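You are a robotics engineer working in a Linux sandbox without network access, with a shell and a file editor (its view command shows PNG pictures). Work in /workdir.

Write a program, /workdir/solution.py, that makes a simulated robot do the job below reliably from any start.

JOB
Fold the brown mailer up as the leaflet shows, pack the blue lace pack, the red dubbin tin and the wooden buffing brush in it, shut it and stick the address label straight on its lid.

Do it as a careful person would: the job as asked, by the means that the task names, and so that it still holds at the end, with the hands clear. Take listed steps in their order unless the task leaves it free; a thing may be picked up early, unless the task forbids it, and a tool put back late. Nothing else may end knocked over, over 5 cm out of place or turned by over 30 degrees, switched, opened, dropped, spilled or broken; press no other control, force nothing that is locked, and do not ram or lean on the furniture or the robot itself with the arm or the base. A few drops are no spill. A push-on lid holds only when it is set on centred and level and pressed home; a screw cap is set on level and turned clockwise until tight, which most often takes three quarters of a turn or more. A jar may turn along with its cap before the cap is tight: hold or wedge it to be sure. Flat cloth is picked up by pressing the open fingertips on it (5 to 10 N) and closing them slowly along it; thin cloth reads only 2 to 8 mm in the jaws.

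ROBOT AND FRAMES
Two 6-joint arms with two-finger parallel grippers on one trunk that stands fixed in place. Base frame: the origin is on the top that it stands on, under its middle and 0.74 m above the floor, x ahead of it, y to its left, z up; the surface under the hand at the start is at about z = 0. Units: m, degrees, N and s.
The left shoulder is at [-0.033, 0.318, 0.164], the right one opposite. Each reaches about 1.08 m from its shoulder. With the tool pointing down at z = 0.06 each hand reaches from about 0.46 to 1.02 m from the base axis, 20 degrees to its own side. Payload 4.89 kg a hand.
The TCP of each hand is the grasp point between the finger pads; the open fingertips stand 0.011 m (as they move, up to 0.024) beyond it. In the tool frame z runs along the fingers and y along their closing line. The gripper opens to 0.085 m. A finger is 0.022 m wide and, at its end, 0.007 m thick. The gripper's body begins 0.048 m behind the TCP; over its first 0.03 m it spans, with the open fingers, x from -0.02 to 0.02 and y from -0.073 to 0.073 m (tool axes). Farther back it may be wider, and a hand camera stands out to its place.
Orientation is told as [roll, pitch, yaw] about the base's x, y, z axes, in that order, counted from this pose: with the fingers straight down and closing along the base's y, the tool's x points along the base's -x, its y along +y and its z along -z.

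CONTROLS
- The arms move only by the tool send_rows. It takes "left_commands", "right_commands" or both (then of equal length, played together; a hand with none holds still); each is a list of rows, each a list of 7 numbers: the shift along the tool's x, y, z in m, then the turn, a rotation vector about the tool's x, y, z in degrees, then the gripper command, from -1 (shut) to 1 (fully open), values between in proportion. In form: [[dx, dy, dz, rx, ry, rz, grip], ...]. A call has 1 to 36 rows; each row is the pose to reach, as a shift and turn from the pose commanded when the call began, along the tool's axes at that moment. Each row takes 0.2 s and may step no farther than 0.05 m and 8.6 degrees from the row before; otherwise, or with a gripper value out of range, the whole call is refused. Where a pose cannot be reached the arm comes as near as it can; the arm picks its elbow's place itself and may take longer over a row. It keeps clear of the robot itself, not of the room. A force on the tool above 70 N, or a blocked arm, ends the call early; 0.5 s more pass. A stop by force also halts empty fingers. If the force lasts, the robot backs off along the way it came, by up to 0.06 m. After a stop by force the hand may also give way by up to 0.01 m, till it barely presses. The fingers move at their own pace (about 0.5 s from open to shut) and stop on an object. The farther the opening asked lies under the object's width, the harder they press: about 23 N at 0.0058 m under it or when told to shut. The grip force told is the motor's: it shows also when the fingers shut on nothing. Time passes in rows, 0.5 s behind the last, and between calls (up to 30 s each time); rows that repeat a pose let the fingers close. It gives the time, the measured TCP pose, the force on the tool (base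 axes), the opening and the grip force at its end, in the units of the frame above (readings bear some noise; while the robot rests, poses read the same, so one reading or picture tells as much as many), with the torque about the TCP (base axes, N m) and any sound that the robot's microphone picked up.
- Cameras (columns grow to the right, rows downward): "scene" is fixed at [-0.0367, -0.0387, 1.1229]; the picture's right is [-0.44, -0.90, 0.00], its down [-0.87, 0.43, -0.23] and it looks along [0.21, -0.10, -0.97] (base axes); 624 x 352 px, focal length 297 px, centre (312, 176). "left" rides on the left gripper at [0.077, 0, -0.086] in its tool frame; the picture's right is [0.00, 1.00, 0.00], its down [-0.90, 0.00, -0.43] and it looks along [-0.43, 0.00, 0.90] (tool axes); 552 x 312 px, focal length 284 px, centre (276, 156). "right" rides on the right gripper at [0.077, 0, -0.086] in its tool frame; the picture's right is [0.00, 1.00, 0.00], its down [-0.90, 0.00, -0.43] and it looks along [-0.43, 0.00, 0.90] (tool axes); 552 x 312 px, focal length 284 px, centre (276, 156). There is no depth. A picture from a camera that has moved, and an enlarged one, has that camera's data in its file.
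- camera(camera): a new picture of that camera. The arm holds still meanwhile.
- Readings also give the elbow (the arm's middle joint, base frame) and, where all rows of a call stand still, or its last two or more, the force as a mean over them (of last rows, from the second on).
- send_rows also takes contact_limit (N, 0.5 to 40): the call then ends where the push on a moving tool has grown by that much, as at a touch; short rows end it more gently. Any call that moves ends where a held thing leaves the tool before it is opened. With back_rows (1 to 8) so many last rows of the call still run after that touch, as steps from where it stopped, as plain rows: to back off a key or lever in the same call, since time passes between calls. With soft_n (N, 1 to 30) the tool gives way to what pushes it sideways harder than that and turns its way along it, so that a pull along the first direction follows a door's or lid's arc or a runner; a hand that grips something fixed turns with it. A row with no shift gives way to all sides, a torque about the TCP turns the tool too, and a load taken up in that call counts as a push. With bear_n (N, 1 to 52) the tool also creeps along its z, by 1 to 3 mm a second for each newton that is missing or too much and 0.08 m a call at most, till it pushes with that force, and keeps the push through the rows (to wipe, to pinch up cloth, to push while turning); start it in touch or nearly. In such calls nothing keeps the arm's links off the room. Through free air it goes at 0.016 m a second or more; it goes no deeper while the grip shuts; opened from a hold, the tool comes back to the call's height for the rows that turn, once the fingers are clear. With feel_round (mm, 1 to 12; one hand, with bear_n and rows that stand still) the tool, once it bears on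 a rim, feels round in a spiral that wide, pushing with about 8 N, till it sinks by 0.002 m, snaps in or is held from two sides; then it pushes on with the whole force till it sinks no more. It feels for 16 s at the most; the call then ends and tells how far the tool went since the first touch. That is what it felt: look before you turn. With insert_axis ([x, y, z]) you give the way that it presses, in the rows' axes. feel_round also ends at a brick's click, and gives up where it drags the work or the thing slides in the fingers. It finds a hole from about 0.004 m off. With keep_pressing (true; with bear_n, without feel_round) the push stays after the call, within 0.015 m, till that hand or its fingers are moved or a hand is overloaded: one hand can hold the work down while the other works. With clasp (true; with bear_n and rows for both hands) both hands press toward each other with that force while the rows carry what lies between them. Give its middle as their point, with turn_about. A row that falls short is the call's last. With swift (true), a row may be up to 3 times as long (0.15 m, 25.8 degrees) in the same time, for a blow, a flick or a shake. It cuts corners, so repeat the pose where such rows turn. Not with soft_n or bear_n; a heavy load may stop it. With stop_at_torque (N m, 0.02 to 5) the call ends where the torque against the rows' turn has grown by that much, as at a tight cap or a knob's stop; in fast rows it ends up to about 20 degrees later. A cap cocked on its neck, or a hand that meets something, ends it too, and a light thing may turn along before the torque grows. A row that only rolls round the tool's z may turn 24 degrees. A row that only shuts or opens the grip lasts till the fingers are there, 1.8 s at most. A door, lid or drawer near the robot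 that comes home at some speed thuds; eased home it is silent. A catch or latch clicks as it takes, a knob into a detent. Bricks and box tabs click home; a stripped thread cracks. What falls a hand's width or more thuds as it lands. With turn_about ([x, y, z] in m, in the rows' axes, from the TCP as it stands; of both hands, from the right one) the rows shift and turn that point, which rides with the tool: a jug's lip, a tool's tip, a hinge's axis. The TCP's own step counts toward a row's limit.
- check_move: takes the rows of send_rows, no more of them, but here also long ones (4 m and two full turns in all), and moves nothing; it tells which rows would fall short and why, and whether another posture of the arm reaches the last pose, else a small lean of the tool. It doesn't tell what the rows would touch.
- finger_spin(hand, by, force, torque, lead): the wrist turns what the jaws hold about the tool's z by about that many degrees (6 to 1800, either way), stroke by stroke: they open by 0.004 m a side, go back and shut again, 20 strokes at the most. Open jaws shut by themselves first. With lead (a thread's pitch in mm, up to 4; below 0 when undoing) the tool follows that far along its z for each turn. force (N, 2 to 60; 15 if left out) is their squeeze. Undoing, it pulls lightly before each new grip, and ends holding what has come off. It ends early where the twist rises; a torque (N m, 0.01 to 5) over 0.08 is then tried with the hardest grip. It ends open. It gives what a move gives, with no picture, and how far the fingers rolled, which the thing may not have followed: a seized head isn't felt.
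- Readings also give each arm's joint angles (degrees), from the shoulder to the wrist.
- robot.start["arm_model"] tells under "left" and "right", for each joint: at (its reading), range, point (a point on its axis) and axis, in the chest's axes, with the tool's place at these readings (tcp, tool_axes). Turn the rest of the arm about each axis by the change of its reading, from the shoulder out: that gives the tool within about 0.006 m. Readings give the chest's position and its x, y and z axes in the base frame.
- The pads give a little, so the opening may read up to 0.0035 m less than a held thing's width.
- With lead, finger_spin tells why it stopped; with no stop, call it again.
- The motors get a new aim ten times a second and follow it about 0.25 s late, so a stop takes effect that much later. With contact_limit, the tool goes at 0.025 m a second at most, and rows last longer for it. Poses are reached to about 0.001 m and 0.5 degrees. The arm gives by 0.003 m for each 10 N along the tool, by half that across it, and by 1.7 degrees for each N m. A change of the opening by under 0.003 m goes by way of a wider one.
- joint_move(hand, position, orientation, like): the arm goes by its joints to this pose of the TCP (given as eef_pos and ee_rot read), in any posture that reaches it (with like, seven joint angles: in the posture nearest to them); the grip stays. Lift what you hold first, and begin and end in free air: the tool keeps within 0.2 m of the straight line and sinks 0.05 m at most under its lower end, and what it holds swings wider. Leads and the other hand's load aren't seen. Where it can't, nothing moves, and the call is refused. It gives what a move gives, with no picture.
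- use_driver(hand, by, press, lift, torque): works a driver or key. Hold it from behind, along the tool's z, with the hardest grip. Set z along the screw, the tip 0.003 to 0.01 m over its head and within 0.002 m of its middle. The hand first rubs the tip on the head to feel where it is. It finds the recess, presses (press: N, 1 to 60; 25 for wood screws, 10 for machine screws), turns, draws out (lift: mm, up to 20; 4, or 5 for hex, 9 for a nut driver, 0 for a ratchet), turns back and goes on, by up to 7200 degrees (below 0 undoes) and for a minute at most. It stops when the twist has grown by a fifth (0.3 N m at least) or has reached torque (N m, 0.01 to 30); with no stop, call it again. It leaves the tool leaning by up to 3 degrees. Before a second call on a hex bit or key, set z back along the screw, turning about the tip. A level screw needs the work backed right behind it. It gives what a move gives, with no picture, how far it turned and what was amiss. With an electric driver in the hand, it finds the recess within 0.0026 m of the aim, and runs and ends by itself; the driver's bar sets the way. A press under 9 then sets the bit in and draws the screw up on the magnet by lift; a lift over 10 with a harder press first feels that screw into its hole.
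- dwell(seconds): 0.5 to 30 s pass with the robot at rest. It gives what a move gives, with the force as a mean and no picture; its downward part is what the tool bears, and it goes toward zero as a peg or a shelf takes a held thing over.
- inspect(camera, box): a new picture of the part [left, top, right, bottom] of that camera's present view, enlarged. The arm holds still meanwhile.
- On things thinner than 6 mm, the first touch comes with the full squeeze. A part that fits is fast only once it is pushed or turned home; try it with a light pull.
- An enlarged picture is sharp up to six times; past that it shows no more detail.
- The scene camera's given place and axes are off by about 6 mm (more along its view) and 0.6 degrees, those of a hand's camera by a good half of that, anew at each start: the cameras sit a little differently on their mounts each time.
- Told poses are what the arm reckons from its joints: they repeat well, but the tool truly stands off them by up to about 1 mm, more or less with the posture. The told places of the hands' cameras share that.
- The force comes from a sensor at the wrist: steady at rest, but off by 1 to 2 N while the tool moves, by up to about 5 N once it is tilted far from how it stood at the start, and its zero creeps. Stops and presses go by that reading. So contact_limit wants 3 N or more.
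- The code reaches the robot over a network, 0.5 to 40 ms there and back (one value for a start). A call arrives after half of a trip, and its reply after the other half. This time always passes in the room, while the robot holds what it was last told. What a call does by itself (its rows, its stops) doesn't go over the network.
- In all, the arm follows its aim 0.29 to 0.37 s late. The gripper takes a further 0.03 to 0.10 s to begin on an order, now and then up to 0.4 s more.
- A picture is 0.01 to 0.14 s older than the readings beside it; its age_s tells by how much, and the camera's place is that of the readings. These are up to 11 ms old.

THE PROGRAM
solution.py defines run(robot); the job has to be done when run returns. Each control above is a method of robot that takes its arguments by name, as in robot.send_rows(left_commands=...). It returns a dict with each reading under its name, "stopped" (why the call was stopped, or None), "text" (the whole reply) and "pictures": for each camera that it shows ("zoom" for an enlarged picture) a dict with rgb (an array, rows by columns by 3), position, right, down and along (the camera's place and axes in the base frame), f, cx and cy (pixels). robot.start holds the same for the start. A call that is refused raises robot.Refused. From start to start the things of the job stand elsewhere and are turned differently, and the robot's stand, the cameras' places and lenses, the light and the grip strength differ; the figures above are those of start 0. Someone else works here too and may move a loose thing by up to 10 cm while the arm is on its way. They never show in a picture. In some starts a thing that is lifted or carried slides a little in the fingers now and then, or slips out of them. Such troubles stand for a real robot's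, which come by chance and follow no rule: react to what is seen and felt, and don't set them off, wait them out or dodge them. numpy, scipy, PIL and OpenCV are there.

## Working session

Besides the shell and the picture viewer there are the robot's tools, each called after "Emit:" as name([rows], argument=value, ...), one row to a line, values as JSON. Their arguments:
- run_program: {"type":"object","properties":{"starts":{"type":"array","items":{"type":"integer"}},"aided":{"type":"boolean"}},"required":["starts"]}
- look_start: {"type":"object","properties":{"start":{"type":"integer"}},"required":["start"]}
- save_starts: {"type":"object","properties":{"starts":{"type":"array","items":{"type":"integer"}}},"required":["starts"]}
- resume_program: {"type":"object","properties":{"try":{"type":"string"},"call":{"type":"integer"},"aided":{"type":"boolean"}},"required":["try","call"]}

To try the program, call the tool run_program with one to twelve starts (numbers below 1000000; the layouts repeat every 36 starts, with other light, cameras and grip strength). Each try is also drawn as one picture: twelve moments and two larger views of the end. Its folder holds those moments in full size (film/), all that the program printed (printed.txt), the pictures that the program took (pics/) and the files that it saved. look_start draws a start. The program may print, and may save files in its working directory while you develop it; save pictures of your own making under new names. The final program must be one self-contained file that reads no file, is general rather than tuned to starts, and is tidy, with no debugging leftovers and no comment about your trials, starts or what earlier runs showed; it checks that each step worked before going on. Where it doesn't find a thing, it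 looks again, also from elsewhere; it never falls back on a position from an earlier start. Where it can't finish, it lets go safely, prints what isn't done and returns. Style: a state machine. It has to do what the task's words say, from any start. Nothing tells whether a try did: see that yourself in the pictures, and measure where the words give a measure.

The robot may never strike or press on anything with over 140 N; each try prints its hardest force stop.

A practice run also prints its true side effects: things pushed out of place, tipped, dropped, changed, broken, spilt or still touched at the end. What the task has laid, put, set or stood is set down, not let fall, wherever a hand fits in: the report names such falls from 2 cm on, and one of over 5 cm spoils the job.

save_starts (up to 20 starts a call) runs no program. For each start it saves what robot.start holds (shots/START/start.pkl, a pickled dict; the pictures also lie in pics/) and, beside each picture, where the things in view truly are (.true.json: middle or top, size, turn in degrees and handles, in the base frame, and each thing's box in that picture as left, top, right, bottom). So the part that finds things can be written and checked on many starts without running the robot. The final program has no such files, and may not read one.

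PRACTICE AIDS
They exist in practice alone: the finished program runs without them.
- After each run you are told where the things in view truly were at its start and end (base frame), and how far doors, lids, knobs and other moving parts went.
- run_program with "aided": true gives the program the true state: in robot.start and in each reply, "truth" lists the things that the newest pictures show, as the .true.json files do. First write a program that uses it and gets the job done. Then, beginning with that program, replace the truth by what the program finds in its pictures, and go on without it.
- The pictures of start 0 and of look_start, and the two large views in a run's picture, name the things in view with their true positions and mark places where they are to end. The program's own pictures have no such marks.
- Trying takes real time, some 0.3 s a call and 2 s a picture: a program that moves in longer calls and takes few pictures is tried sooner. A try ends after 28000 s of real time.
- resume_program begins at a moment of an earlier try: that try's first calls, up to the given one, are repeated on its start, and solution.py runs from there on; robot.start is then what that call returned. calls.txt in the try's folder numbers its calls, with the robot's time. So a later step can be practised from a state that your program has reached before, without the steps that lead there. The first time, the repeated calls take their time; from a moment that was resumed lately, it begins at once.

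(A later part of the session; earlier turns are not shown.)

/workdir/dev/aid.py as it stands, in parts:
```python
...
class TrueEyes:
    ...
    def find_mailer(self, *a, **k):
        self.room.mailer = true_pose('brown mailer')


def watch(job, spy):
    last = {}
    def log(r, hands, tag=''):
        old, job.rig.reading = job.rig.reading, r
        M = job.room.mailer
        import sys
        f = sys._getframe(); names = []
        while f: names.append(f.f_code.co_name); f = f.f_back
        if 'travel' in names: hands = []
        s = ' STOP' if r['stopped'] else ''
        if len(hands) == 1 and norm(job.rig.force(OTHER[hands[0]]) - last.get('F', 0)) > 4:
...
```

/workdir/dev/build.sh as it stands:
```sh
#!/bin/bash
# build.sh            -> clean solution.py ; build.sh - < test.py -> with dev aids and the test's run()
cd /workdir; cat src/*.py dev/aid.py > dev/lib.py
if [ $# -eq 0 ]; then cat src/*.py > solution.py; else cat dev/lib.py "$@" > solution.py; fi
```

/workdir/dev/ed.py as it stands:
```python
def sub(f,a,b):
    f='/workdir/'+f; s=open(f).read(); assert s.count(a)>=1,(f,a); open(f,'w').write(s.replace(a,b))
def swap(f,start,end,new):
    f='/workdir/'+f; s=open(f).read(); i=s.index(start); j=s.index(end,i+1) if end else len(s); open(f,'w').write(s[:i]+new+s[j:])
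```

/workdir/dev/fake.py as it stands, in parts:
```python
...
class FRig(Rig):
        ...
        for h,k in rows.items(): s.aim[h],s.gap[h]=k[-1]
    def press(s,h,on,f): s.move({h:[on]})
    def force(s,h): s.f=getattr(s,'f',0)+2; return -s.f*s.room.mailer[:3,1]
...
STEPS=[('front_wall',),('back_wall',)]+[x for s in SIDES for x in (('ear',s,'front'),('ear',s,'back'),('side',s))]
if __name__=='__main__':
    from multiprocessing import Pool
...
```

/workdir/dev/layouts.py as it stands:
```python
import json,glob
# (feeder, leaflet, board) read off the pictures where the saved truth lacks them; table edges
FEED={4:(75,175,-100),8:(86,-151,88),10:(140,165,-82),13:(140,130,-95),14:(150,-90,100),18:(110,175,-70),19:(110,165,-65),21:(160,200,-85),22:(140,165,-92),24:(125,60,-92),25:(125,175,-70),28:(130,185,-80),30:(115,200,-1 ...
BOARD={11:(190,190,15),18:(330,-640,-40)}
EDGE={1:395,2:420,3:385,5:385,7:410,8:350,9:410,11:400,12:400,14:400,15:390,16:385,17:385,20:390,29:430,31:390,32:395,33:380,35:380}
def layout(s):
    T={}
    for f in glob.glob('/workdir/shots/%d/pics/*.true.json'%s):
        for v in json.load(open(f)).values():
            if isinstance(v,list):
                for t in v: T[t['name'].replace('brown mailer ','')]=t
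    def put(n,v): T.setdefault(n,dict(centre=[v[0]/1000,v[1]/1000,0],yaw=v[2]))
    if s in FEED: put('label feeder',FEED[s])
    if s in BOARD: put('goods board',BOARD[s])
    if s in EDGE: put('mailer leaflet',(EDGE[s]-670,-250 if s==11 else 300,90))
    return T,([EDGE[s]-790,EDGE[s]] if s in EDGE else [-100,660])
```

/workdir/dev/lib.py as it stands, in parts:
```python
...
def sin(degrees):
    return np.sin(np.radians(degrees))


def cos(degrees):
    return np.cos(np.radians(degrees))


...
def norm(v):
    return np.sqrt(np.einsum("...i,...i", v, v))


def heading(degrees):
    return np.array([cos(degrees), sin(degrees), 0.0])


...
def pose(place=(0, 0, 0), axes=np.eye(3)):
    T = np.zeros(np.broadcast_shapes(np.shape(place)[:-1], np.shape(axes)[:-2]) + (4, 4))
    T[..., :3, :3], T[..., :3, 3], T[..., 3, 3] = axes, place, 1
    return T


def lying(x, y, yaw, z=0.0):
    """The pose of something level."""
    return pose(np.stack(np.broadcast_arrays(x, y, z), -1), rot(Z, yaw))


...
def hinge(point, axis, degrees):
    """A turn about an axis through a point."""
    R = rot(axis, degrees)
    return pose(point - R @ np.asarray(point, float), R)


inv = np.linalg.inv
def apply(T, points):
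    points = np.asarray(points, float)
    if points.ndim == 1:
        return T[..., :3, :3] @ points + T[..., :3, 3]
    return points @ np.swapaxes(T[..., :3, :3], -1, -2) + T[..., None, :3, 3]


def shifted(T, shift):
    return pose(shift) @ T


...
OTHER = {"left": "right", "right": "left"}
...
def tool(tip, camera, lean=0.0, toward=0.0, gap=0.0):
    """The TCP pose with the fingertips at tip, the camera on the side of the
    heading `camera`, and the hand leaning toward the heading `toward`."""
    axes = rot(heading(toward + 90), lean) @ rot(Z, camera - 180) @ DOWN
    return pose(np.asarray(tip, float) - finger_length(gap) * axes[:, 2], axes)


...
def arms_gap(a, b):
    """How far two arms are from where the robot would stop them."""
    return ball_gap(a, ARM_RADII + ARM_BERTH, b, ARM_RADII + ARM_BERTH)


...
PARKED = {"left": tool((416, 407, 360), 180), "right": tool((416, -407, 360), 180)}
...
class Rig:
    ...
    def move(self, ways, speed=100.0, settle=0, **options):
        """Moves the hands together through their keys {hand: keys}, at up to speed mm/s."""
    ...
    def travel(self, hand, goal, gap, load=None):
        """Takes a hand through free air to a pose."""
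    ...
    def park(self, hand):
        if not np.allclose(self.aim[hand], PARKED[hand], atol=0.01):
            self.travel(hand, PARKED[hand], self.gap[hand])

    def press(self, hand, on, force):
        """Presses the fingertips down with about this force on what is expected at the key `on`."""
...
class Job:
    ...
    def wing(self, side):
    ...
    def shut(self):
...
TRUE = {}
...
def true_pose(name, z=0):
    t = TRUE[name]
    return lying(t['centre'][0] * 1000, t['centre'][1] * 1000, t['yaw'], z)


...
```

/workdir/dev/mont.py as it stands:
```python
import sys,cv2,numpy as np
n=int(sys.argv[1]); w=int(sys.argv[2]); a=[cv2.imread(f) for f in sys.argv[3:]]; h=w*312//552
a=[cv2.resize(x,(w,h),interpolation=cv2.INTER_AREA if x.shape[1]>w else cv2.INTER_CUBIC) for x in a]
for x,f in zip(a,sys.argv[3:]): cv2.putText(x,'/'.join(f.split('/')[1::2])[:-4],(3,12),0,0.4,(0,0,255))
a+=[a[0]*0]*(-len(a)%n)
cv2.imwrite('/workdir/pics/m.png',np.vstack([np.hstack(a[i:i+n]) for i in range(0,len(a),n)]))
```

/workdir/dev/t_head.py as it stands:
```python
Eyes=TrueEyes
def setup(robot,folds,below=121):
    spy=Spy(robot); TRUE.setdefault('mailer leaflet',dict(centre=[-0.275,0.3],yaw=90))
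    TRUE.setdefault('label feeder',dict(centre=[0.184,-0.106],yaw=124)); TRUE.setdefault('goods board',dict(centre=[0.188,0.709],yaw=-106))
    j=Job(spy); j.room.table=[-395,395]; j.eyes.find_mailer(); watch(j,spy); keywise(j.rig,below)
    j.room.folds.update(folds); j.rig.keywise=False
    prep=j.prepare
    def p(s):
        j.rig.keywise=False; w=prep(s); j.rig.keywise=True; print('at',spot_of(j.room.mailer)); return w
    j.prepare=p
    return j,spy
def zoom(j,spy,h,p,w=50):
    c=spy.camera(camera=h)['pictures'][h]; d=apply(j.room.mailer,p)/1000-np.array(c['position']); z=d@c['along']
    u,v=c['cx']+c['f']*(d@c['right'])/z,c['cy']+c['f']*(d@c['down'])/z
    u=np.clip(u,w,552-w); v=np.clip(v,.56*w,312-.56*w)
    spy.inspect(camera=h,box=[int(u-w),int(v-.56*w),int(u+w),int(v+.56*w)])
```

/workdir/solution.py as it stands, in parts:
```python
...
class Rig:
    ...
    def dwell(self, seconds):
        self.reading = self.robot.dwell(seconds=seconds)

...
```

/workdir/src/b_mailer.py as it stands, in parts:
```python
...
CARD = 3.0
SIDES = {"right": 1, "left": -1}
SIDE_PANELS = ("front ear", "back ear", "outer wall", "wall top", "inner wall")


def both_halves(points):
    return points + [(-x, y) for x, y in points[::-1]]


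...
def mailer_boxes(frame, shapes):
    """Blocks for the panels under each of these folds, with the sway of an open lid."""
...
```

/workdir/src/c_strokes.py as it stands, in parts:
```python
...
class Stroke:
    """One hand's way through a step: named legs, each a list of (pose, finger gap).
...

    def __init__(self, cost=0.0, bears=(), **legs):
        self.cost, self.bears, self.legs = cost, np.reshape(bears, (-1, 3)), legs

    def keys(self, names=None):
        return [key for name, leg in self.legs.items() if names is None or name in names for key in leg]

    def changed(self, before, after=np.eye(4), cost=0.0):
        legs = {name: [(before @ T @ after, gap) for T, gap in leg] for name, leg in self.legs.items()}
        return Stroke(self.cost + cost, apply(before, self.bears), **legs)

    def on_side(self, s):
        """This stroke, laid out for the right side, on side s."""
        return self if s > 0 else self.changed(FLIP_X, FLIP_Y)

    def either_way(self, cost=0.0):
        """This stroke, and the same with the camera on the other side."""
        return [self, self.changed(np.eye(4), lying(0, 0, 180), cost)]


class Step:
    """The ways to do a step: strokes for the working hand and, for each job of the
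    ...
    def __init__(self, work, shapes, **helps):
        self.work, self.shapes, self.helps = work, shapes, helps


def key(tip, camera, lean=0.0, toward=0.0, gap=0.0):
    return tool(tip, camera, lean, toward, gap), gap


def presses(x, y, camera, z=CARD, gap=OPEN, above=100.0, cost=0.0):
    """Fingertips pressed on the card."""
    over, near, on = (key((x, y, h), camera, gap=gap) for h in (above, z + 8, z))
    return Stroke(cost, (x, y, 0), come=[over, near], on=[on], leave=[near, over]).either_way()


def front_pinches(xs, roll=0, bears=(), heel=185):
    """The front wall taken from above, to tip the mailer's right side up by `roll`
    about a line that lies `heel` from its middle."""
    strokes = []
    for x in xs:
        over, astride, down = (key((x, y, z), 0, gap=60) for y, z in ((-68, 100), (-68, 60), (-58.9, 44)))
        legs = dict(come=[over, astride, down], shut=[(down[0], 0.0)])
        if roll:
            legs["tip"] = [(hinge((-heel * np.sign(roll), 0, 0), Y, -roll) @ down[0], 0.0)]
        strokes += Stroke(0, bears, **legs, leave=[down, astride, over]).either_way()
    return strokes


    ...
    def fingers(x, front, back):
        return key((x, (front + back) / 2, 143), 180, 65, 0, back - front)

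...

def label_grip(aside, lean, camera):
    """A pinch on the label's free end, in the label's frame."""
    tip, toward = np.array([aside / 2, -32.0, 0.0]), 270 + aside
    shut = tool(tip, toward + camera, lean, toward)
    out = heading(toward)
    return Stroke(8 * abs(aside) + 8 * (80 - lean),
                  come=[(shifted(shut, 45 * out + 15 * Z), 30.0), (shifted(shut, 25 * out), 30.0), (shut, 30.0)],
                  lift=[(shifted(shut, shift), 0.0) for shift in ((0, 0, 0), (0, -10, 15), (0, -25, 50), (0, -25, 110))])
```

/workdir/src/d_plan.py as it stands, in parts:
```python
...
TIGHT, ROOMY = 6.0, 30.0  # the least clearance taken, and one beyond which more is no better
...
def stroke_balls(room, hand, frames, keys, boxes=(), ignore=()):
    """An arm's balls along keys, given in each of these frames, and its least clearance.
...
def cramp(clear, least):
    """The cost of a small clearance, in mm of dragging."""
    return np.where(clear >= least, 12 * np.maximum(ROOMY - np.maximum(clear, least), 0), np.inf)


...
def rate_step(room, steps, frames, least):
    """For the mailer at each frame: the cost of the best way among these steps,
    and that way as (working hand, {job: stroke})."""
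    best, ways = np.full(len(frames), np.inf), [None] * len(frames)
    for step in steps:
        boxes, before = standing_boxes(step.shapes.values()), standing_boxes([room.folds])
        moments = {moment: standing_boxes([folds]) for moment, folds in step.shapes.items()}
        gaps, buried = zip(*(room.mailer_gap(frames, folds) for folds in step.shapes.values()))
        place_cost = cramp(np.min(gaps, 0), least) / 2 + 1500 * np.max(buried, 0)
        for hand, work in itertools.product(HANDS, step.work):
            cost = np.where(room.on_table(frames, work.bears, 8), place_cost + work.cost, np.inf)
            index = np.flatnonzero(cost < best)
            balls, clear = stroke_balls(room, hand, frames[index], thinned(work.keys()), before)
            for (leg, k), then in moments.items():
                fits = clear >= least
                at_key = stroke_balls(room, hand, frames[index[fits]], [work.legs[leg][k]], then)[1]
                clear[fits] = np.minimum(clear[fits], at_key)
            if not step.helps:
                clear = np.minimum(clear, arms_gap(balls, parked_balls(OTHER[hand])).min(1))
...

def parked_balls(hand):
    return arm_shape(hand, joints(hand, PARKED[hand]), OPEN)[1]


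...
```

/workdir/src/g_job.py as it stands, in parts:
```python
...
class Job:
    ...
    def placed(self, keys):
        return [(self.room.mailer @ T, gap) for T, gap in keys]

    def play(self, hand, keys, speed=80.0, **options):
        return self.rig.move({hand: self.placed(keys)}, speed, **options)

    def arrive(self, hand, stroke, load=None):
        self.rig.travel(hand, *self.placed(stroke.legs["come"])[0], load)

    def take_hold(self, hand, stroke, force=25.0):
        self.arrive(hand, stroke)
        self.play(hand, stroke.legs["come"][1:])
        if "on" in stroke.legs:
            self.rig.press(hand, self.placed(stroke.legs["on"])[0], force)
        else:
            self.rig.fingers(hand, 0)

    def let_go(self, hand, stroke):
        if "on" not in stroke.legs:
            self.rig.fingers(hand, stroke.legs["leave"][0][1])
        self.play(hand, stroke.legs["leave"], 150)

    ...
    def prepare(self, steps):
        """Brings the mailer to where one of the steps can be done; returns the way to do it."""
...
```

```bash
cd /workdir && python - <<'EOF'
import sys; sys.path.insert(0,'dev')
from ed import *
sub('src/c_strokes.py','''    def __init__(self, cost=0.0, bears=(), **legs):
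        self.cost, self.bears, self.legs = cost, np.reshape(bears, (-1, 3)), legs
''','''    def __init__(self, cost=0.0, bears=(), **legs):
        self.cost, self.bears, self.legs, self.hands = cost, np.reshape(bears, (-1, 3)), legs, HANDS
''')
swap('src/c_strokes.py','def label_grip(',None,'''def goods_grip(name):
    return tool((0, 0, 7), 270, 12, 270, GOODS[name][0])


def goods_picks(name):
    """One of the goods taken across its width, in its own frame."""
    grip, wide = goods_grip(name), GOODS[name][0] + 26
    stroke = Stroke(come=[(shifted(grip, 70 * Z), wide), (grip, wide)], lift=[(shifted(grip, 55 * Z), 0.0)])
    turns = range(0, 360, 30 if name == "dubbin tin" else 180)
    return [stroke.changed(lying(0, 0, turn)) for turn in turns]


def packing_step(folds, name, hands):
    """The hand is too wide to stand upright beside a side wall, so there it leans to the middle."""
    width, (x, y) = GOODS[name][0], PACKED_AT[name]
    s = np.sign(x) * (abs(x) > 30)
    down = pose((x, y, CARD + 0.5)) @ hinge((-s * width / 2, 0, 0), Y, -22 * s) @ goods_grip(name)
    over, low = (shifted(down, (-inward * s, -min(y, 5), up)) for inward, up in ((14, 105), (8, 14)))
    stroke = Stroke(bears=(x, y, 0), come=[(over, 0.0), (low, 0.0)], down=[(down, 0.0)],
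                    leave=[(T, width + 7) for T in (down, shifted(down, (-5 * s, 0, 18)), over)])
    stroke.hands = hands
    return Step([stroke], {("leave", -1): folds})


def label_strokes(side, aside, camera, bend, place):
    """The strokes that peel the label off the feeder by a corner, in the label's frame,
    and that lay it on the lid at `place` and peel the finger off its glue."""
    toward = 270 + aside
    flat = tool((38, -31 - abs(aside) / 12, 0), toward + camera, 90, toward)

    def held(bend, rolls=(0, 0, 0), up=0):
        """The pinch with the corner bent up and each third of the width rolled up."""
        T = hinge((0, -LABEL[1] / 6, 0), X, -bend) @ flat
        for x, roll in zip(LABEL[0] * np.array([1, -1, -3]) / 6, -np.diff(rolls, append=0)):
            T = hinge((x, 0, 0), Y, -roll) @ T
        return shifted(T, up * Z), 0.0

    pinch, out, peeling = held(bend)[0], heading(toward), max(bend, 15)
    peel = Stroke(
        4 * abs(aside) + 3 * bend,
        come=[(shifted(pinch, shift), 40.0) for shift in (50 * out + 15 * Z, 28 * out, 0 * out)],
        peel=[held(peeling, *more) for more in (((0, 0, 0),), ((18, 0, 0),), ((18, 20, 0),), ((18, 30, 30),))],
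        leave=[held(peeling, (10, 30, 30), 85)])
    steep = 50 + abs(aside) / 4
    laid, opening = held(steep)[0], np.array([0, sin(steep), cos(steep)])
    lay = Stroke(
        come=[held(35, up=100)],
        lay=[held(35, up=50), held(35, up=12), held(steep)],
        free=[(shifted(laid, opening * gap / 2), gap) for gap in (0.0, 24.0)],
        leave=[(shifted(laid, shift), 24.0) for shift in (12 * opening - (0, 20, -2), (0, -18, 50))])
    return peel.on_side(side), lay.on_side(side).changed(place)


def label_holds(side, place):
    """Fingertips pressed on the label's side away from its pinched corner."""
    strokes = []
    for lean, toward in ((0, 0), (20, 90), (20, 180)):
        over, near, on = (key((-28, 14, z), toward, lean, toward) for z in (50, 10, 2 * sin(lean)))
        stroke = Stroke(come=[over, near], on=[on], leave=[near, over]).on_side(side).changed(place)
        strokes += stroke.either_way()
    return strokes


def smoothing_step(folds):
    """The fingertips dab the label down all over."""
    x, y, z = LABEL_AT
    dabs = [(0, 0), (0, 31), (0, -31), (60, 0), (60, 33), (60, -33)]
    stroke = Stroke(bears=(x, y, 0), come=[key((x, y, z + 50), 90)],
                    dabs=[key((x, y + dy, z), 90, gap=gap) for gap, dy in dabs],
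                    leave=[key((x, y, z + 50), 90, gap=60)])
    crosswise = stroke.changed(hinge(LABEL_AT, Z, 90))
    return Step(stroke.either_way() + crosswise.either_way(), {("leave", -1): folds})
''')
sub('src/b_mailer.py','''def both_halves(''','''GOODS = {"lace pack": (42, 90, 17), "dubbin tin": (53, 53, 18), "buffing brush": (34, 100, 19)}
PACKED_AT = {"lace pack": (-61, 4), "dubbin tin": (55, -14), "buffing brush": (-5, 4)}
LABEL, LABEL_AT = (100, 92), (15, 2, 79)


def both_halves(''')
sub('src/b_mailer.py','''"inner wall")


GOODS''','''"inner wall")
GOODS''')
sub('src/d_plan.py','''        for hand, work in itertools.product(HANDS, step.work):
''','''        for hand, work in [(hand, work) for work in step.work for hand in work.hands]:
''')
sub('src/d_plan.py','''def parked_balls(hand):''','''def rate_pick(room, hand, frame, stroke, ignore):
    """The cost of a stroke on a thing that stays where it is."""
    boxes = mailer_boxes(inv(frame) @ room.mailer, [room.folds])
    balls, clear = stroke_balls(room, hand, frame[None], stroke.keys(), boxes, ignore)
    return float(cramp(min(clear[0], arms_gap(balls, parked_balls(OTHER[hand])).min()), TIGHT)) + stroke.cost


def parked_balls(hand):''')
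open('src/g_job.py','a').write('''
    def pack(self, name):
        rig, room = self.rig, self.room
        place = self.eyes.find_goods(name)
        picks = sorted(((rate_pick(room, hand, place, stroke, ("board",)), hand, stroke)
                        for hand in HANDS for stroke in goods_picks(name)), key=lambda pick: pick[0])
        cost, hand, pick = picks[0]
        _, way = self.prepare([packing_step(room.folds, name, [hand])])
        legs = way["work"].legs
        rig.park(OTHER[hand])
        at = lambda keys: [(place @ T, gap) for T, gap in keys]
        rig.travel(hand, *at(pick.legs["come"])[0])
        rig.move({hand: at(pick.legs["come"][1:])}, 80)
        rig.fingers(hand, 0)
        rig.move({hand: at(pick.legs["lift"])}, 80)
        width, length, height = GOODS[name]
        load = apply(inv(goods_grip(name)), [(0, y, height / 2) for y in np.linspace(-1, 1, 3) * (length - width) / 2]), 28
        self.arrive(hand, way["work"], load)
        self.play(hand, legs["come"][1:], 70)
        self.play(hand, legs["down"], 25, contact_limit=8)
        rig.fingers(hand, width + 7)
        self.play(hand, legs["leave"][1:], 80)

    def label(self):
        rig, room = self.rig, self.room
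        place = self.eyes.find_label()
        steps, peels = [], {}
        for side, turn in itertools.product((1, -1), (0, 180)):
            goal, lays = lying(*LABEL_AT[:2], turn, LABEL_AT[2]), []
            for hand, aside, camera in itertools.product(HANDS, (0, 30, -25, 60), (90, -90)):
                options = [label_strokes(side, aside, camera, bend, goal) for bend in (10, 35)]
                costs = [rate_pick(room, hand, place, peel, ("label", "feeder")) for peel, _ in options]
                if np.isfinite(min(costs)):
                    peel, lay = options[np.argmin(costs)]
                    lay.cost, lay.hands, peels[lay] = min(costs) + 8 * turn, [hand], peel
                    lays.append(lay)
            steps.append(Step(lays, {("leave", -1): room.folds}, hold=(label_holds(side, goal), ("free", "leave"))))
        hand, way = self.prepare(steps)
        legs, helper, peel = way["work"].legs, OTHER[hand], peels[way["work"]].changed(place).legs
        rig.park(helper)
        rig.travel(hand, *peel["come"][0])
        rig.move({hand: peel["come"][1:]}, 60)
        rig.fingers(hand, 0)
        rig.move({hand: peel["peel"]}, 30)
        rig.move({hand: peel["leave"]}, 80)
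        load = apply(inv(peel["come"][-1][0]) @ place, [(x, y, -10) for x in (-25, 25) for y in (-22, 22)]), 38
        self.arrive(hand, way["work"], load)
        self.play(hand, legs["lay"], 45, settle=2)
        self.take_hold(helper, way["hold"], 15)
        self.play(hand, legs["free"], 15)
        self.play(hand, legs["leave"], 25)
        rig.park(hand)
        self.let_go(helper, way["hold"])

    def smooth(self):
        rig = self.rig
        hand, way = self.prepare([smoothing_step(self.room.folds)])
        rig.park(OTHER[hand])
        self.arrive(hand, way["work"])
        for T, gap in self.placed(way["work"].legs["dabs"]):
            rig.move({hand: [(shifted(T, 14 * Z), gap)]}, 60, settle=2)
            rig.press(hand, (T, gap), 12)
            rig.move({hand: [(shifted(T, 14 * Z), gap)]})
        self.play(hand, way["work"].legs["leave"])
''')
sub('src/g_job.py','''        strokes = []
        if "front wall" in folds:''','''        if "lid" in folds:
            return [stroke for camera in (0, 90) for stroke in presses(0, 0, camera, z=78, above=130)]
        strokes = []
        if "front wall" in folds:''')
EOF
dev/build.sh dev/t_head.py - <<'EOF'
NAMES={'lace pack':'blue lace pack','dubbin tin':'red dubbin tin','buffing brush':'wooden buffing brush'}
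def run(robot):
    j,spy=setup(robot,{'front wall':90,'back wall':84,'left lid wing':90,**{f"{s} {n}":90 for n in SIDE_PANELS for s in SIDES}},below=1); rig=j.rig; rig.gap={'left':65,'right':60}
    rig.aim['right']=PARKED['right']; rig.aim['left']=PARKED['left']
    G={'lace pack':(102,734,-110),'dubbin tin':(187,704,-114),'buffing brush':(275,684,-103)}
    j.eyes.find_goods=lambda n: lying(G[n][0],G[n][1],G[n][2]+90,9)
    j.eyes.find_label=lambda: lying(214,-86,124,75.3)
    print({n:TRUE[n] for n in NAMES.values() if n in TRUE})
    def where(n):
        t=TRUE[n]; M=true_pose('brown mailer'); print(n,n in spy.fresh,apply(inv(M),1000*np.array(t['centre'])),t['yaw']-TRUE['brown mailer']['yaw'],t['tilt'],t['foot_top_z'])
    for n in GOODS:
        j.pack(n); spy.camera(camera='left'); where(NAMES[n])
    print('calls',spy.calls)
EOF
python - <<'EOF'
import json,glob
for f in glob.glob('/workdir/shots/1/pics/*scene*.true.json'):
    for v in json.load(open(f)).values():
        if isinstance(v,list):
            for t in v:
                if 'mailer' not in t['name']: print(t)
EOF
```

```text
{'name': 'blue lace pack', 'centre': [0.102, 0.734, 0.018], 'size': [0.09, 0.042, 0.017], 'yaw': -110.0, 'tilt': 0, 'foot_top_z': [0.009, 0.026], 'box': [311, 80, 331, 99]}
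{'name': 'red dubbin tin', 'centre': [0.187, 0.704, 0.018], 'size': [0.053, 0.053, 0.018], 'yaw': -114.0, 'tilt': 0, 'foot_top_z': [0.009, 0.027], 'box': [331, 96, 344, 109]}
{'name': 'wooden buffing brush', 'centre': [0.275, 0.684, 0.019], 'size': [0.1, 0.034, 0.019], 'yaw': -103.0, 'tilt': 0, 'foot_top_z': [0.009, 0.028], 'box': [346, 102, 365, 124]}
{'name': 'address label', 'centre': [0.214, -0.086, 0.075], 'size': [0.1, 0.092, 0.0], 'yaw': 124.0, 'tilt': 0, 'foot_top_z': [0.074, 0.076], 'box': [255, 275, 287, 313]}
{'name': 'goods board', 'centre': [0.188, 0.709, 0.005], 'size': [0.14, 0.27, 0.009], 'yaw': -106.0, 'tilt': 0, 'foot_top_z': [0.0, 0.009], 'box': [308, 76, 373, 133]}
{'name': 'label feeder', 'centre': [0.184, -0.106, 0.038], 'size': [0.12, 0.118, 0.075], 'yaw': 124.0, 'tilt': 0, 'foot_top_z': [0.0, 0.075], 'box': [240, 273, 280, 319]}
```

```bash
cd /workdir && python - <<'EOF'
import sys; sys.path.insert(0,'dev')
from ed import *
sub('dev/aid.py','''        self.room.mailer = true_pose('brown mailer')
''','''        self.room.mailer = true_pose('brown mailer')

    def find_goods(self, n):
        full = NAMES[n]
        if full in TRUE: return true_pose(full, 9) @ lying(0, 0, 90)
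        return true_pose('goods board', 9) @ lying(0, 90 * (list(NAMES).index(n) - 1), 90)

    def find_label(self):
        return true_pose('label feeder', 75.3) @ pose((0, -36.3, 0))


NAMES = {'lace pack': 'blue lace pack', 'dubbin tin': 'red dubbin tin', 'buffing brush': 'wooden buffing brush'}
''')
sub('dev/fake.py','''    def press(s,h,on,f)''','''    def dwell(s,t): s.robot.t+=t
    heard=property(lambda s:'click',lambda s,v:0)
    def press(s,h,on,f)''')
swap('dev/fake.py','STEPS=','if __name__',"""STEPS=[('front_wall',),('back_wall',),('side','right'),('side','left')]+[('pack',n) for n in GOODS]+[('wing','right'),('wing','left'),('shut',),('label',),('smooth',)]
""")
EOF
cp solution.py /tmp/s.py; dev/build.sh; cp /tmp/s.py solution.py; cd dev; time python fake.py 1 0 2 10
```

```text
multiprocessing.pool.RemoteTraceback: 
"""
Traceback (most recent call last):
  File "/workdir/dev/fake.py", line 28, in one
    try: getattr(j,name)(*a); out+=' '+name[0].upper()
         ~~~~~~~~~~~~~~~^^^^
  File "/workdir/dev/lib.py", line 1149, in side
    self.play(hand, legs["stand"], 120)
    ~~~~~~~~~^^^^^^^^^^^^^^^^^^^^^^^^^^
  File "/workdir/dev/lib.py", line 1047, in play
    return self.rig.move({hand: self.placed(keys)}, speed, **options)
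           ~~~~~~~~~~~~~^^^^^^^^^^^^^^^^^^^^^^^^^^^^^^^^^^^^^^^^^^^^^
  File "/workdir/dev/lib.py", line 988, in move
    return self.send({hand: keys[1:] + keys[-1:] * settle for hand, keys in rows.items()}, **options)
           ~~~~~~~~~^^^^^^^^^^^^^^^^^^^^^^^^^^^^^^^^^^^^^^^^^^^^^^^^^^^^^^^^^^^^^^^^^^^^^^^^^^^^^^^^^
  File "/workdir/dev/fake.py", line 12, in send
    for h,k in rows.items(): s.aim[h],s.gap[h]=k[-1]
                                               ~^^^^
IndexError: list index out of range
"""

The above exception was the direct cause of the following exception:

Traceback (most recent call last):
  File "/workdir/dev/fake.py", line 34, in <module>
    for o in Pool(2).imap(one,[int(a) for a in sys.argv[1:]] or range(36)): print(o,flush=True)
             ~~~~~~~~~~~~^^^^^^^^^^^^^^^^^^^^^^^^^^^^^^^^^^^^^^^^^^^^^^^^^
IndexError: list index out of range

real	2m19.186s
user	4m30.396s
sys	0m1.950s
```

```bash
cd /workdir/dev && sed -i 's/for h,k in rows.items(): s.aim\[h\],s.gap\[h\]=k\[-1\]/for h,k in rows.items():\n            if k: s.aim[h],s.gap[h]=k[-1]/' fake.py && rm -rf /tmp/fk && cp -r /workdir/dev /tmp/fk && cd /tmp/fk && (OMP_NUM_THREADS=1 OPENBLAS_NUM_THREADS=1 nohup python fake.py 1 0 2 10 3 4 5 6 > /tmp/fake.log 2>&1 &) ; sleep 100; cat /tmp/fake.log
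```

```text
1: r>[266,206,101] F l>[326,206,-163] B l>[306,186,-43] S r>[306,126,-127] S P P P r>[306,126,-91] W W S L S sim 476 cpu 69
0: r>[273,-193,82] F r>[353,-193,82] B l>[193,-213,-2] r>[393,-273,-86] S r>[373,-13,-110] S FAIL pack ['lace pack'] a pose is out of reach sim 283 cpu 66
```

```bash
cd /workdir && dev/build.sh dev/t_head.py - <<'EOF'
def run(robot):
    j,spy=setup(robot,{'front wall':90,'back wall':84,'left lid wing':90,**{f"{s} {n}":90 for n in SIDE_PANELS for s in SIDES}},below=1); rig=j.rig; rig.gap={'left':65,'right':60}
    rig.aim['right']=PARKED['right']; rig.aim['left']=PARKED['left']
    G={'lace pack':(102,734,-110),'dubbin tin':(187,704,-114),'buffing brush':(275,684,-103)}
    j.eyes.find_goods=lambda n: lying(G[n][0],G[n][1],G[n][2]+90,9)
    def where(n):
        if n not in TRUE: return
        t=TRUE[n]; M=true_pose('brown mailer'); print(n,n in spy.fresh,apply(inv(M),1000*np.array(t['centre'])),t['yaw']-TRUE['brown mailer']['yaw'],t['tilt'],t['foot_top_z'])
    for n in GOODS:
        j.pack(n); spy.camera(camera='left'); spy.camera(camera='scene')
        for m in GOODS: where(NAMES[m])
    print('calls',spy.calls)
EOF
```

```text
(no output)
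```

Emit:
resume_program(try="046_start1", call=194, aided=true)

```text
start 1: the program ran to its end; ended at 461 s after 35 calls; force stops 0; side effects: none; picture: runs/061_start1/film.png
truly, at the start (base frame, m): brown mailer middle [0.246, 0.246, 0.002], turned 89.0 degrees; blue lace pack middle [0.102, 0.734, 0.018], turned -110.0 degrees; brown mailer inside top [0.242, 0.246, 0.003], turned 89.0 degrees; red dubbin tin middle [0.187, 0.704, 0.018], turned -114.0 degrees; wooden buffing brush middle [0.275, 0.684, 0.019], turned -103.0 degrees; address label middle [0.214, -0.086, 0.075], turned 124.0 degrees; brown mailer left front ear middle [0.34, 0.118, 0.002], turned to -0.0 degrees (shut 90.0, open 0.0); brown mailer left inner wall middle [0.242, 0.021, 0.002], turned to 0.0 degrees (shut 90.0, open 0.0); goods board middle [0.188, 0.709, 0.005], turned -106.0 degrees; brown mailer left wall top middle [0.243, 0.062, 0.002], turned to 0.0 degrees (shut 90.0, open 0.0); brown mailer left outer wall middle [0.244, 0.104, 0.002], turned to -0.0 degrees (shut 90.0, open 0.0); brown mailer front wall middle [0.344, 0.244, 0.002], turned to 0.0 degrees (shut 90.0, open 0.0); label feeder middle [0.184, -0.106, 0.038], turned 124.0 degrees; brown mailer left back ear middle [0.148, 0.121, 0.002], turned to 0.0 degrees (shut 90.0, open 0.0); brown mailer right front ear middle [0.345, 0.371, 0.002], turned to -0.0 degrees (shut 90.0, open 0.0); brown mailer right inner wall middle [0.25, 0.471, 0.002], turned to 0.0 degrees (shut 90.0, open 0.0)
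truly, at the end (base frame, m): brown mailer middle [0.305, 0.13, 0.002], turned -89.0 degrees; blue lace pack middle [0.309, 0.192, 0.012], turned 1.0 degrees; brown mailer inside top [0.309, 0.13, 0.003], turned -89.0 degrees; red dubbin tin middle [0.293, 0.074, 0.012], turned 119.0 degrees; wooden buffing brush middle [0.31, 0.135, 0.013], turned -179.0 degrees; address label middle [0.214, -0.086, 0.075], turned 124.0 degrees; brown mailer lid middle [0.363, 0.131, 0.136], turned to -0.7 degrees (shut 90.0, open 0.0); brown mailer left lid wing middle [0.333, 0.225, 0.135], turned to 85.0 degrees (shut 90.0, open 0.0); brown mailer tuck flap middle [0.362, 0.131, 0.228], turned to 0.8 degrees (shut 90.0, open 0.0); brown mailer left wall top middle [0.304, 0.23, 0.079], turned to 88.5 degrees (shut 90.0, open 0.0); brown mailer front wall middle [0.246, 0.129, 0.04], turned to 89.9 degrees (shut 90.0, open 0.0); brown mailer back wall middle [0.364, 0.131, 0.04], turned to 90.9 degrees (shut 90.0, open 0.0); brown mailer right wall top middle [0.307, 0.03, 0.079], turned to 81.1 degrees (shut 90.0, open 0.0); brown mailer left inner wall middle [0.304, 0.226, 0.041], turned to 91.0 degrees (shut 90.0, open 0.0); brown mailer left outer wall middle [0.304, 0.233, 0.04], turned to 89.7 degrees (shut 90.0, open 0.0); brown mailer right lid wing middle [0.365, 0.01, 0.135], turned to 0.8 degrees (shut 90.0, open 0.0)
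truly, parts that move: brown mailer left front ear turns from 90 (shut) to 0 (open) degrees: -0 at the start, -0 to -0 on the way, -0 at the end; brown mailer left inner wall turns from 90 (shut) to 0 (open) degrees: 0 at the start, 0 to 91 on the way, 91 at the end; brown mailer left wall top turns from 90 (shut) to 0 (open) degrees: 0 at the start, 0 to 88.5 on the way, 88.5 at the end; brown mailer left outer wall turns from 90 (shut) to 0 (open) degrees: -0 at the start, -0 to 89.7 on the way, 89.7 at the end; brown mailer front wall turns from 90 (shut) to 0 (open) degrees: 0 at the start, 0 to 89.9 on the way, 89.9 at the end; brown mailer left back ear turns from 90 (shut) to 0 (open) degrees: 0 at the start, 0 to 0 on the way, 0 at the end; brown mailer right front ear turns from 90 (shut) to 0 (open) degrees: -0 at the start, -0 to 89.5 on the way, 89.5 at the end; brown mailer right inner wall turns from 90 (shut) to 0 (open) degrees: 0 at the start, 0 to 98.3 on the way, 98.3 at the end
at [305. 130. -89.]
#3 t393 l[-608,-191,20] F[0,1,1] g66
#4 t395 l[-607,-192,15] F[0,1,1] g41
#5 t396 l[-607,-192,70] F[0,1,0] g41
#6 t405 bw=91 fw=90 llw=85 lwt=88 rfe=90 riw=98 row=90 rwt=81
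#7 t406 liw=91 low=90
#8 t408 l[-49,0,32] F[0,-1,0] g41
#9 t410 l[-57,4,18] F[0,0,1] g41 rbe=90
#10 t411 l[-57,4,19] F[0,-1,1] g49
#11 t413 l[-43,0,124] F[0,0,0] g49
blue lace pack True [-59.9   5.   12. ] 90.0 0 [0.003, 0.02]
red dubbin tin True [-576. -108.   18.] -25.0 0 [0.009, 0.027]
wooden buffing brush True [-554.4  -20.3   19. ] -14.0 0 [0.009, 0.028]
at [305. 130. -89.]
#15 t421 l[-575,-107,23] F[1,0,0] g79
#16 t423 l[-576,-108,15] F[1,0,1] g52
#17 t424 l[-576,-107,70] F[0,0,0] g52
#19 t432 l[42,1,35] F[-1,1,0] g52
#20 t434 l[50,-14,20] F[0,1,-1] g52
#21 t435 l[50,-14,22] F[0,1,0] g60
#22 t437 l[35,0,127] F[-1,1,0] g60
blue lace pack True [-59.9   5.   12. ] 90.0 0 [0.003, 0.02]
red dubbin tin True [ 52.8 -12.9  12. ] 209.0 0 [0.003, 0.021]
wooden buffing brush True [-554.4  -20.3   19. ] -14.0 0 [0.009, 0.028]
at [305. 130. -89.]
#26 t445 l[-553,-20,20] F[0,0,1] g60
#27 t447 l[-554,-20,15] F[0,0,1] g34
#28 t448 l[-554,-20,70] F[0,0,0] g34
#30 t456 l[-5,1,25] F[-1,0,1] g34
#31 t458 l[-5,4,11] F[-1,1,0] g34
#32 t459 l[-5,4,12] F[-1,0,0] g41
#33 t461 l[-5,0,117] F[-1,0,0] g41
blue lace pack True [-61.9   5.1  12. ] 90.0 0 [0.003, 0.02]
red dubbin tin True [ 55.8 -13.   12. ] 208.0 0 [0.003, 0.021]
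wooden buffing brush True [-4.9  5.1 13. ] -90.0 0 [0.003, 0.022]
calls 35
```

```bash
cd /workdir
cat /tmp/fake.log; python dev/mont.py 3 480 $(ls runs/061_start1/pics/*left.png | grep -v 000_ | tail -3)
dev/build.sh dev/t_head.py - <<'EOF'
def run(robot):
    j,spy=setup(robot,{'front wall':90,'back wall':84,'left lid wing':90,**{f"{s} {n}":90 for n in SIDE_PANELS for s in SIDES}},below=1); rig=j.rig; rig.gap={'left':41,'right':60}
    rig.aim['right']=PARKED['right']
    log=spy.log; spy.log=None
    j.wing('right'); j.shut()
    print('calls',spy.calls,{n:t['now'] for n,t in TRUE.items() if 'now' in t})
    def lg(r,h):
        log(r,h)
        if 'address label' in spy.fresh:
            t=TRUE['address label']; p=apply(inv(true_pose('brown mailer')),1000*np.array(t['centre']))
            if norm(p[:2])<90: print('    label',p,t['yaw']-TRUE['brown mailer']['yaw'],t['tilt'],t['foot_top_z'])
    spy.log=lg
    j.label(); spy.camera(camera='left')
    print('calls',spy.calls)
    spy.log=lambda r,h: log(r,h) if abs(r[h[0]+'_contact_force'][2])>5 else None
    j.smooth(); spy.camera(camera='left'); spy.camera(camera='right'); lg(rig.reading,[])
EOF
```

```text
1: r>[266,206,101] F l>[326,206,-163] B l>[306,186,-43] S r>[306,126,-127] S P P P r>[306,126,-91] W W S L S sim 476 cpu 69
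0: r>[273,-193,82] F r>[353,-193,82] B l>[193,-213,-2] r>[393,-273,-86] S r>[373,-13,-110] S FAIL pack ['lace pack'] a pose is out of reach sim 283 cpu 66
2: r>[302,263,111] F l>[322,243,-153] B l>[342,203,-57] S r>[342,163,-117] S P P P r>[342,143,-93] W W S FAIL label [] the other arm is in the way sim 430 cpu 85
10: r>[210,-185,106] F r>[310,-145,94] B FAIL side ['right'] there is no room for the hands sim 121 cpu 51
3: l>[354,250,20] F FAIL back_wall [] there is no room for the hands sim 46 cpu 19
4: r>[204,-156,90] F r>[304,-156,90] B FAIL side ['right'] there is no room for the hands sim 132 cpu 29
5: r>[335,249,-1] F FAIL back_wall [] there is no room for the hands sim 49 cpu 12
6: r>[289,-220,83] F r>[369,-200,83] B FAIL side ['right'] there is no room for the hands sim 119 cpu 23
```

View /workdir/pics/m.png

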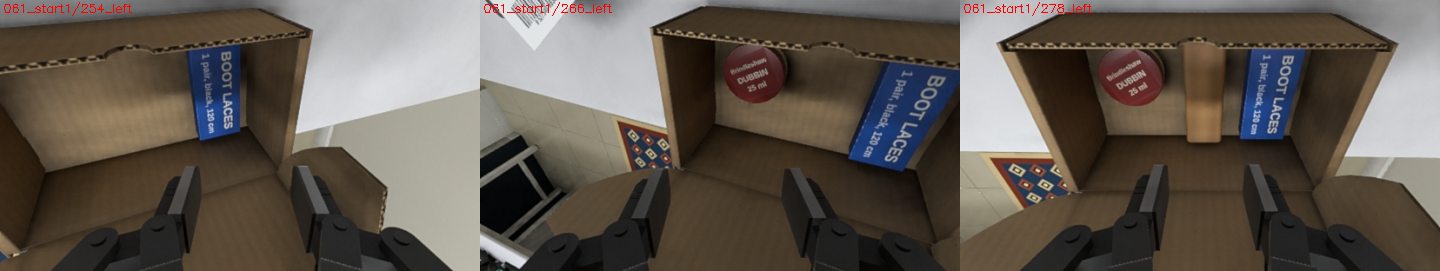

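```bash
cd /tmp/fk && (OMP_NUM_THREADS=1 OPENBLAS_NUM_THREADS=1 nohup python fake.py 7 8 9 11 12 13 14 15 16 17 18 19 20 21 22 23 24 25 26 27 28 29 30 31 32 33 34 35 >> /tmp/fake.log 2>&1 &) ; echo started
```

```text
started
```

Emit:
resume_program(try="061_start1", call=229, aided=true)

```text
start 1: the program ran to its end; ended at 628 s after 80 calls; force stops 0; side effects: none; picture: runs/062_start1/film.png
truly, at the start (base frame, m): brown mailer middle [0.246, 0.246, 0.002], turned 89.0 degrees; blue lace pack middle [0.102, 0.734, 0.018], turned -110.0 degrees; brown mailer inside top [0.242, 0.246, 0.003], turned 89.0 degrees; red dubbin tin middle [0.187, 0.704, 0.018], turned -114.0 degrees; wooden buffing brush middle [0.275, 0.684, 0.019], turned -103.0 degrees; address label middle [0.214, -0.086, 0.075], turned 124.0 degrees; brown mailer left front ear middle [0.34, 0.118, 0.002], turned to -0.0 degrees (shut 90.0, open 0.0); brown mailer left inner wall middle [0.242, 0.021, 0.002], turned to 0.0 degrees (shut 90.0, open 0.0); goods board middle [0.188, 0.709, 0.005], turned -106.0 degrees; brown mailer left wall top middle [0.243, 0.062, 0.002], turned to 0.0 degrees (shut 90.0, open 0.0); brown mailer left outer wall middle [0.244, 0.104, 0.002], turned to -0.0 degrees (shut 90.0, open 0.0); brown mailer front wall middle [0.344, 0.244, 0.002], turned to 0.0 degrees (shut 90.0, open 0.0); label feeder middle [0.184, -0.106, 0.038], turned 124.0 degrees; brown mailer left back ear middle [0.148, 0.121, 0.002], turned to 0.0 degrees (shut 90.0, open 0.0); brown mailer right front ear middle [0.345, 0.371, 0.002], turned to -0.0 degrees (shut 90.0, open 0.0); brown mailer right inner wall middle [0.25, 0.471, 0.002], turned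 to 0.0 degrees (shut 90.0, open 0.0)
truly, at the end (base frame, m): address label middle [0.214, -0.086, 0.075], turned 124.0 degrees; brown mailer lid middle [0.282, 0.115, 0.076], turned to 91.5 degrees (shut 90.0, open 0.0); brown mailer right wall top middle [0.28, 0.015, 0.079], turned to 90.5 degrees (shut 90.0, open 0.0); brown mailer back wall middle [0.34, 0.114, 0.04], turned to 90.8 degrees (shut 90.0, open 0.0); brown mailer tuck flap middle [0.225, 0.116, 0.039], turned to 88.1 degrees (shut 90.0, open 0.0); brown mailer front wall middle [0.222, 0.116, 0.04], turned to 89.2 degrees (shut 90.0, open 0.0); brown mailer right lid wing middle [0.283, 0.023, 0.047], turned to 89.8 degrees (shut 90.0, open 0.0); brown mailer left wall top middle [0.283, 0.215, 0.079], turned to 87.8 degrees (shut 90.0, open 0.0); brown mailer right inner wall middle [0.28, 0.019, 0.041], turned to 89.0 degrees (shut 90.0, open 0.0); brown mailer right outer wall middle [0.28, 0.011, 0.04], turned to 89.7 degrees (shut 90.0, open 0.0); brown mailer left lid wing middle [0.285, 0.207, 0.047], turned to 89.3 degrees (shut 90.0, open 0.0); brown mailer left inner wall middle [0.283, 0.211, 0.041], turned to 91.7 degrees (shut 90.0, open 0.0); brown mailer left outer wall middle [0.283, 0.218, 0.04], turned to 89.7 degrees (shut 90.0, open 0.0); label feeder middle [0.183, -0.106, 0.038], turned 124.0 degrees
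truly, parts that move: brown mailer left front ear turns from 90 (shut) to 0 (open) degrees: -0 at the start, -0 to -0 on the way, -0 at the end; brown mailer left inner wall turns from 90 (shut) to 0 (open) degrees: 0 at the start, 0 to 91.7 on the way, 91.7 at the end; brown mailer left wall top turns from 90 (shut) to 0 (open) degrees: 0 at the start, 0 to 88.5 on the way, 87.8 at the end; brown mailer left outer wall turns from 90 (shut) to 0 (open) degrees: -0 at the start, -0 to 89.7 on the way, 89.7 at the end; brown mailer front wall turns from 90 (shut) to 0 (open) degrees: 0 at the start, 0 to 90.1 on the way, 89.2 at the end; brown mailer left back ear turns from 90 (shut) to 0 (open) degrees: 0 at the start, 0 to 0 on the way, 0 at the end; brown mailer right front ear turns from 90 (shut) to 0 (open) degrees: -0 at the start, -0 to 90.1 on the way, 89.5 at the end; brown mailer right inner wall turns from 90 (shut) to 0 (open) degrees: 0 at the start, 0 to 98.7 on the way, 89 at the end
at [305. 130. -89.]
at [305. 130. -89.]
calls 33 {'lid': 90.1, 'left lid wing': 89.2, 'tuck flap': 89.6, 'left wall top': 87.9, 'front wall': 89.3, 'back wall': 91.0, 'right wall top': 80.7, 'left inner wall': 91.2, 'left outer wall': 89.7, 'right lid wing': 89.9, 'right inner wall': 98.7, 'right front ear': 89.5, 'right outer wall': 89.7, 'right back ear': 89.5}
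at [312. 131. -89.]
#34 t542 bw=91 liw=92 llw=89 low=90 lwt=88 l=90
#35 t545 fw=89 rbe=90 rfe=90 riw=99 rlw=90 row=90 rwt=81 tf=90
#36 t547 l[166,-93,90] F[3,9,19] g38 riw=89 rwt=92 dM[11,-30,-1,10]
#37 t549 l[168,-98,85] F[3,2,1] g0 dM[15,-31,-2,0]
#38 t551 l[178,-91,124] F[4,1,1] g0
#39 t553 l[177,-92,206] F[3,2,1] g0
#41 t563 l[53,-23,91] F[-1,0,0] g0
#43 t568 r[-14,16,89] F[-1,0,0] g0
#44 t570 r[-14,16,82] F[4,-3,16] g0
#45 t571 oF[4,-2,16] l[52,-14,99] F[-1,0,0] g24
#46 t575 l[53,-41,141] F[-1,0,-1] g24
#48 t583 oF[0,0,1] r[-13,16,129] F[-1,0,-1] g0
calls 49
at [281. 115. -91.]
#53 t596 l[15,2,77] F[0,-1,7] g0 dM[0,0,0,0]
#54 t597 l[15,2,77] F[-2,-2,9] g0
#55 t598 l[15,2,77] F[-2,-3,12] g0
#58 t603 l[14,33,78] F[-1,-1,8] g0
#59 t604 l[14,33,78] F[-2,-3,12] g0
#63 t609 l[15,-29,76] F[-1,-2,9] g0
#66 t613 l[15,3,77] F[0,-1,7] g60
#67 t614 l[15,3,77] F[0,-2,9] g61
#70 t618 l[14,36,79] F[0,-2,9] g60
#71 t619 l[15,36,79] F[-1,-3,12] g61
#75 t625 l[15,-30,76] F[0,-2,9] g60
#76 t626 l[15,-30,76] F[-1,-2,12] g61
```

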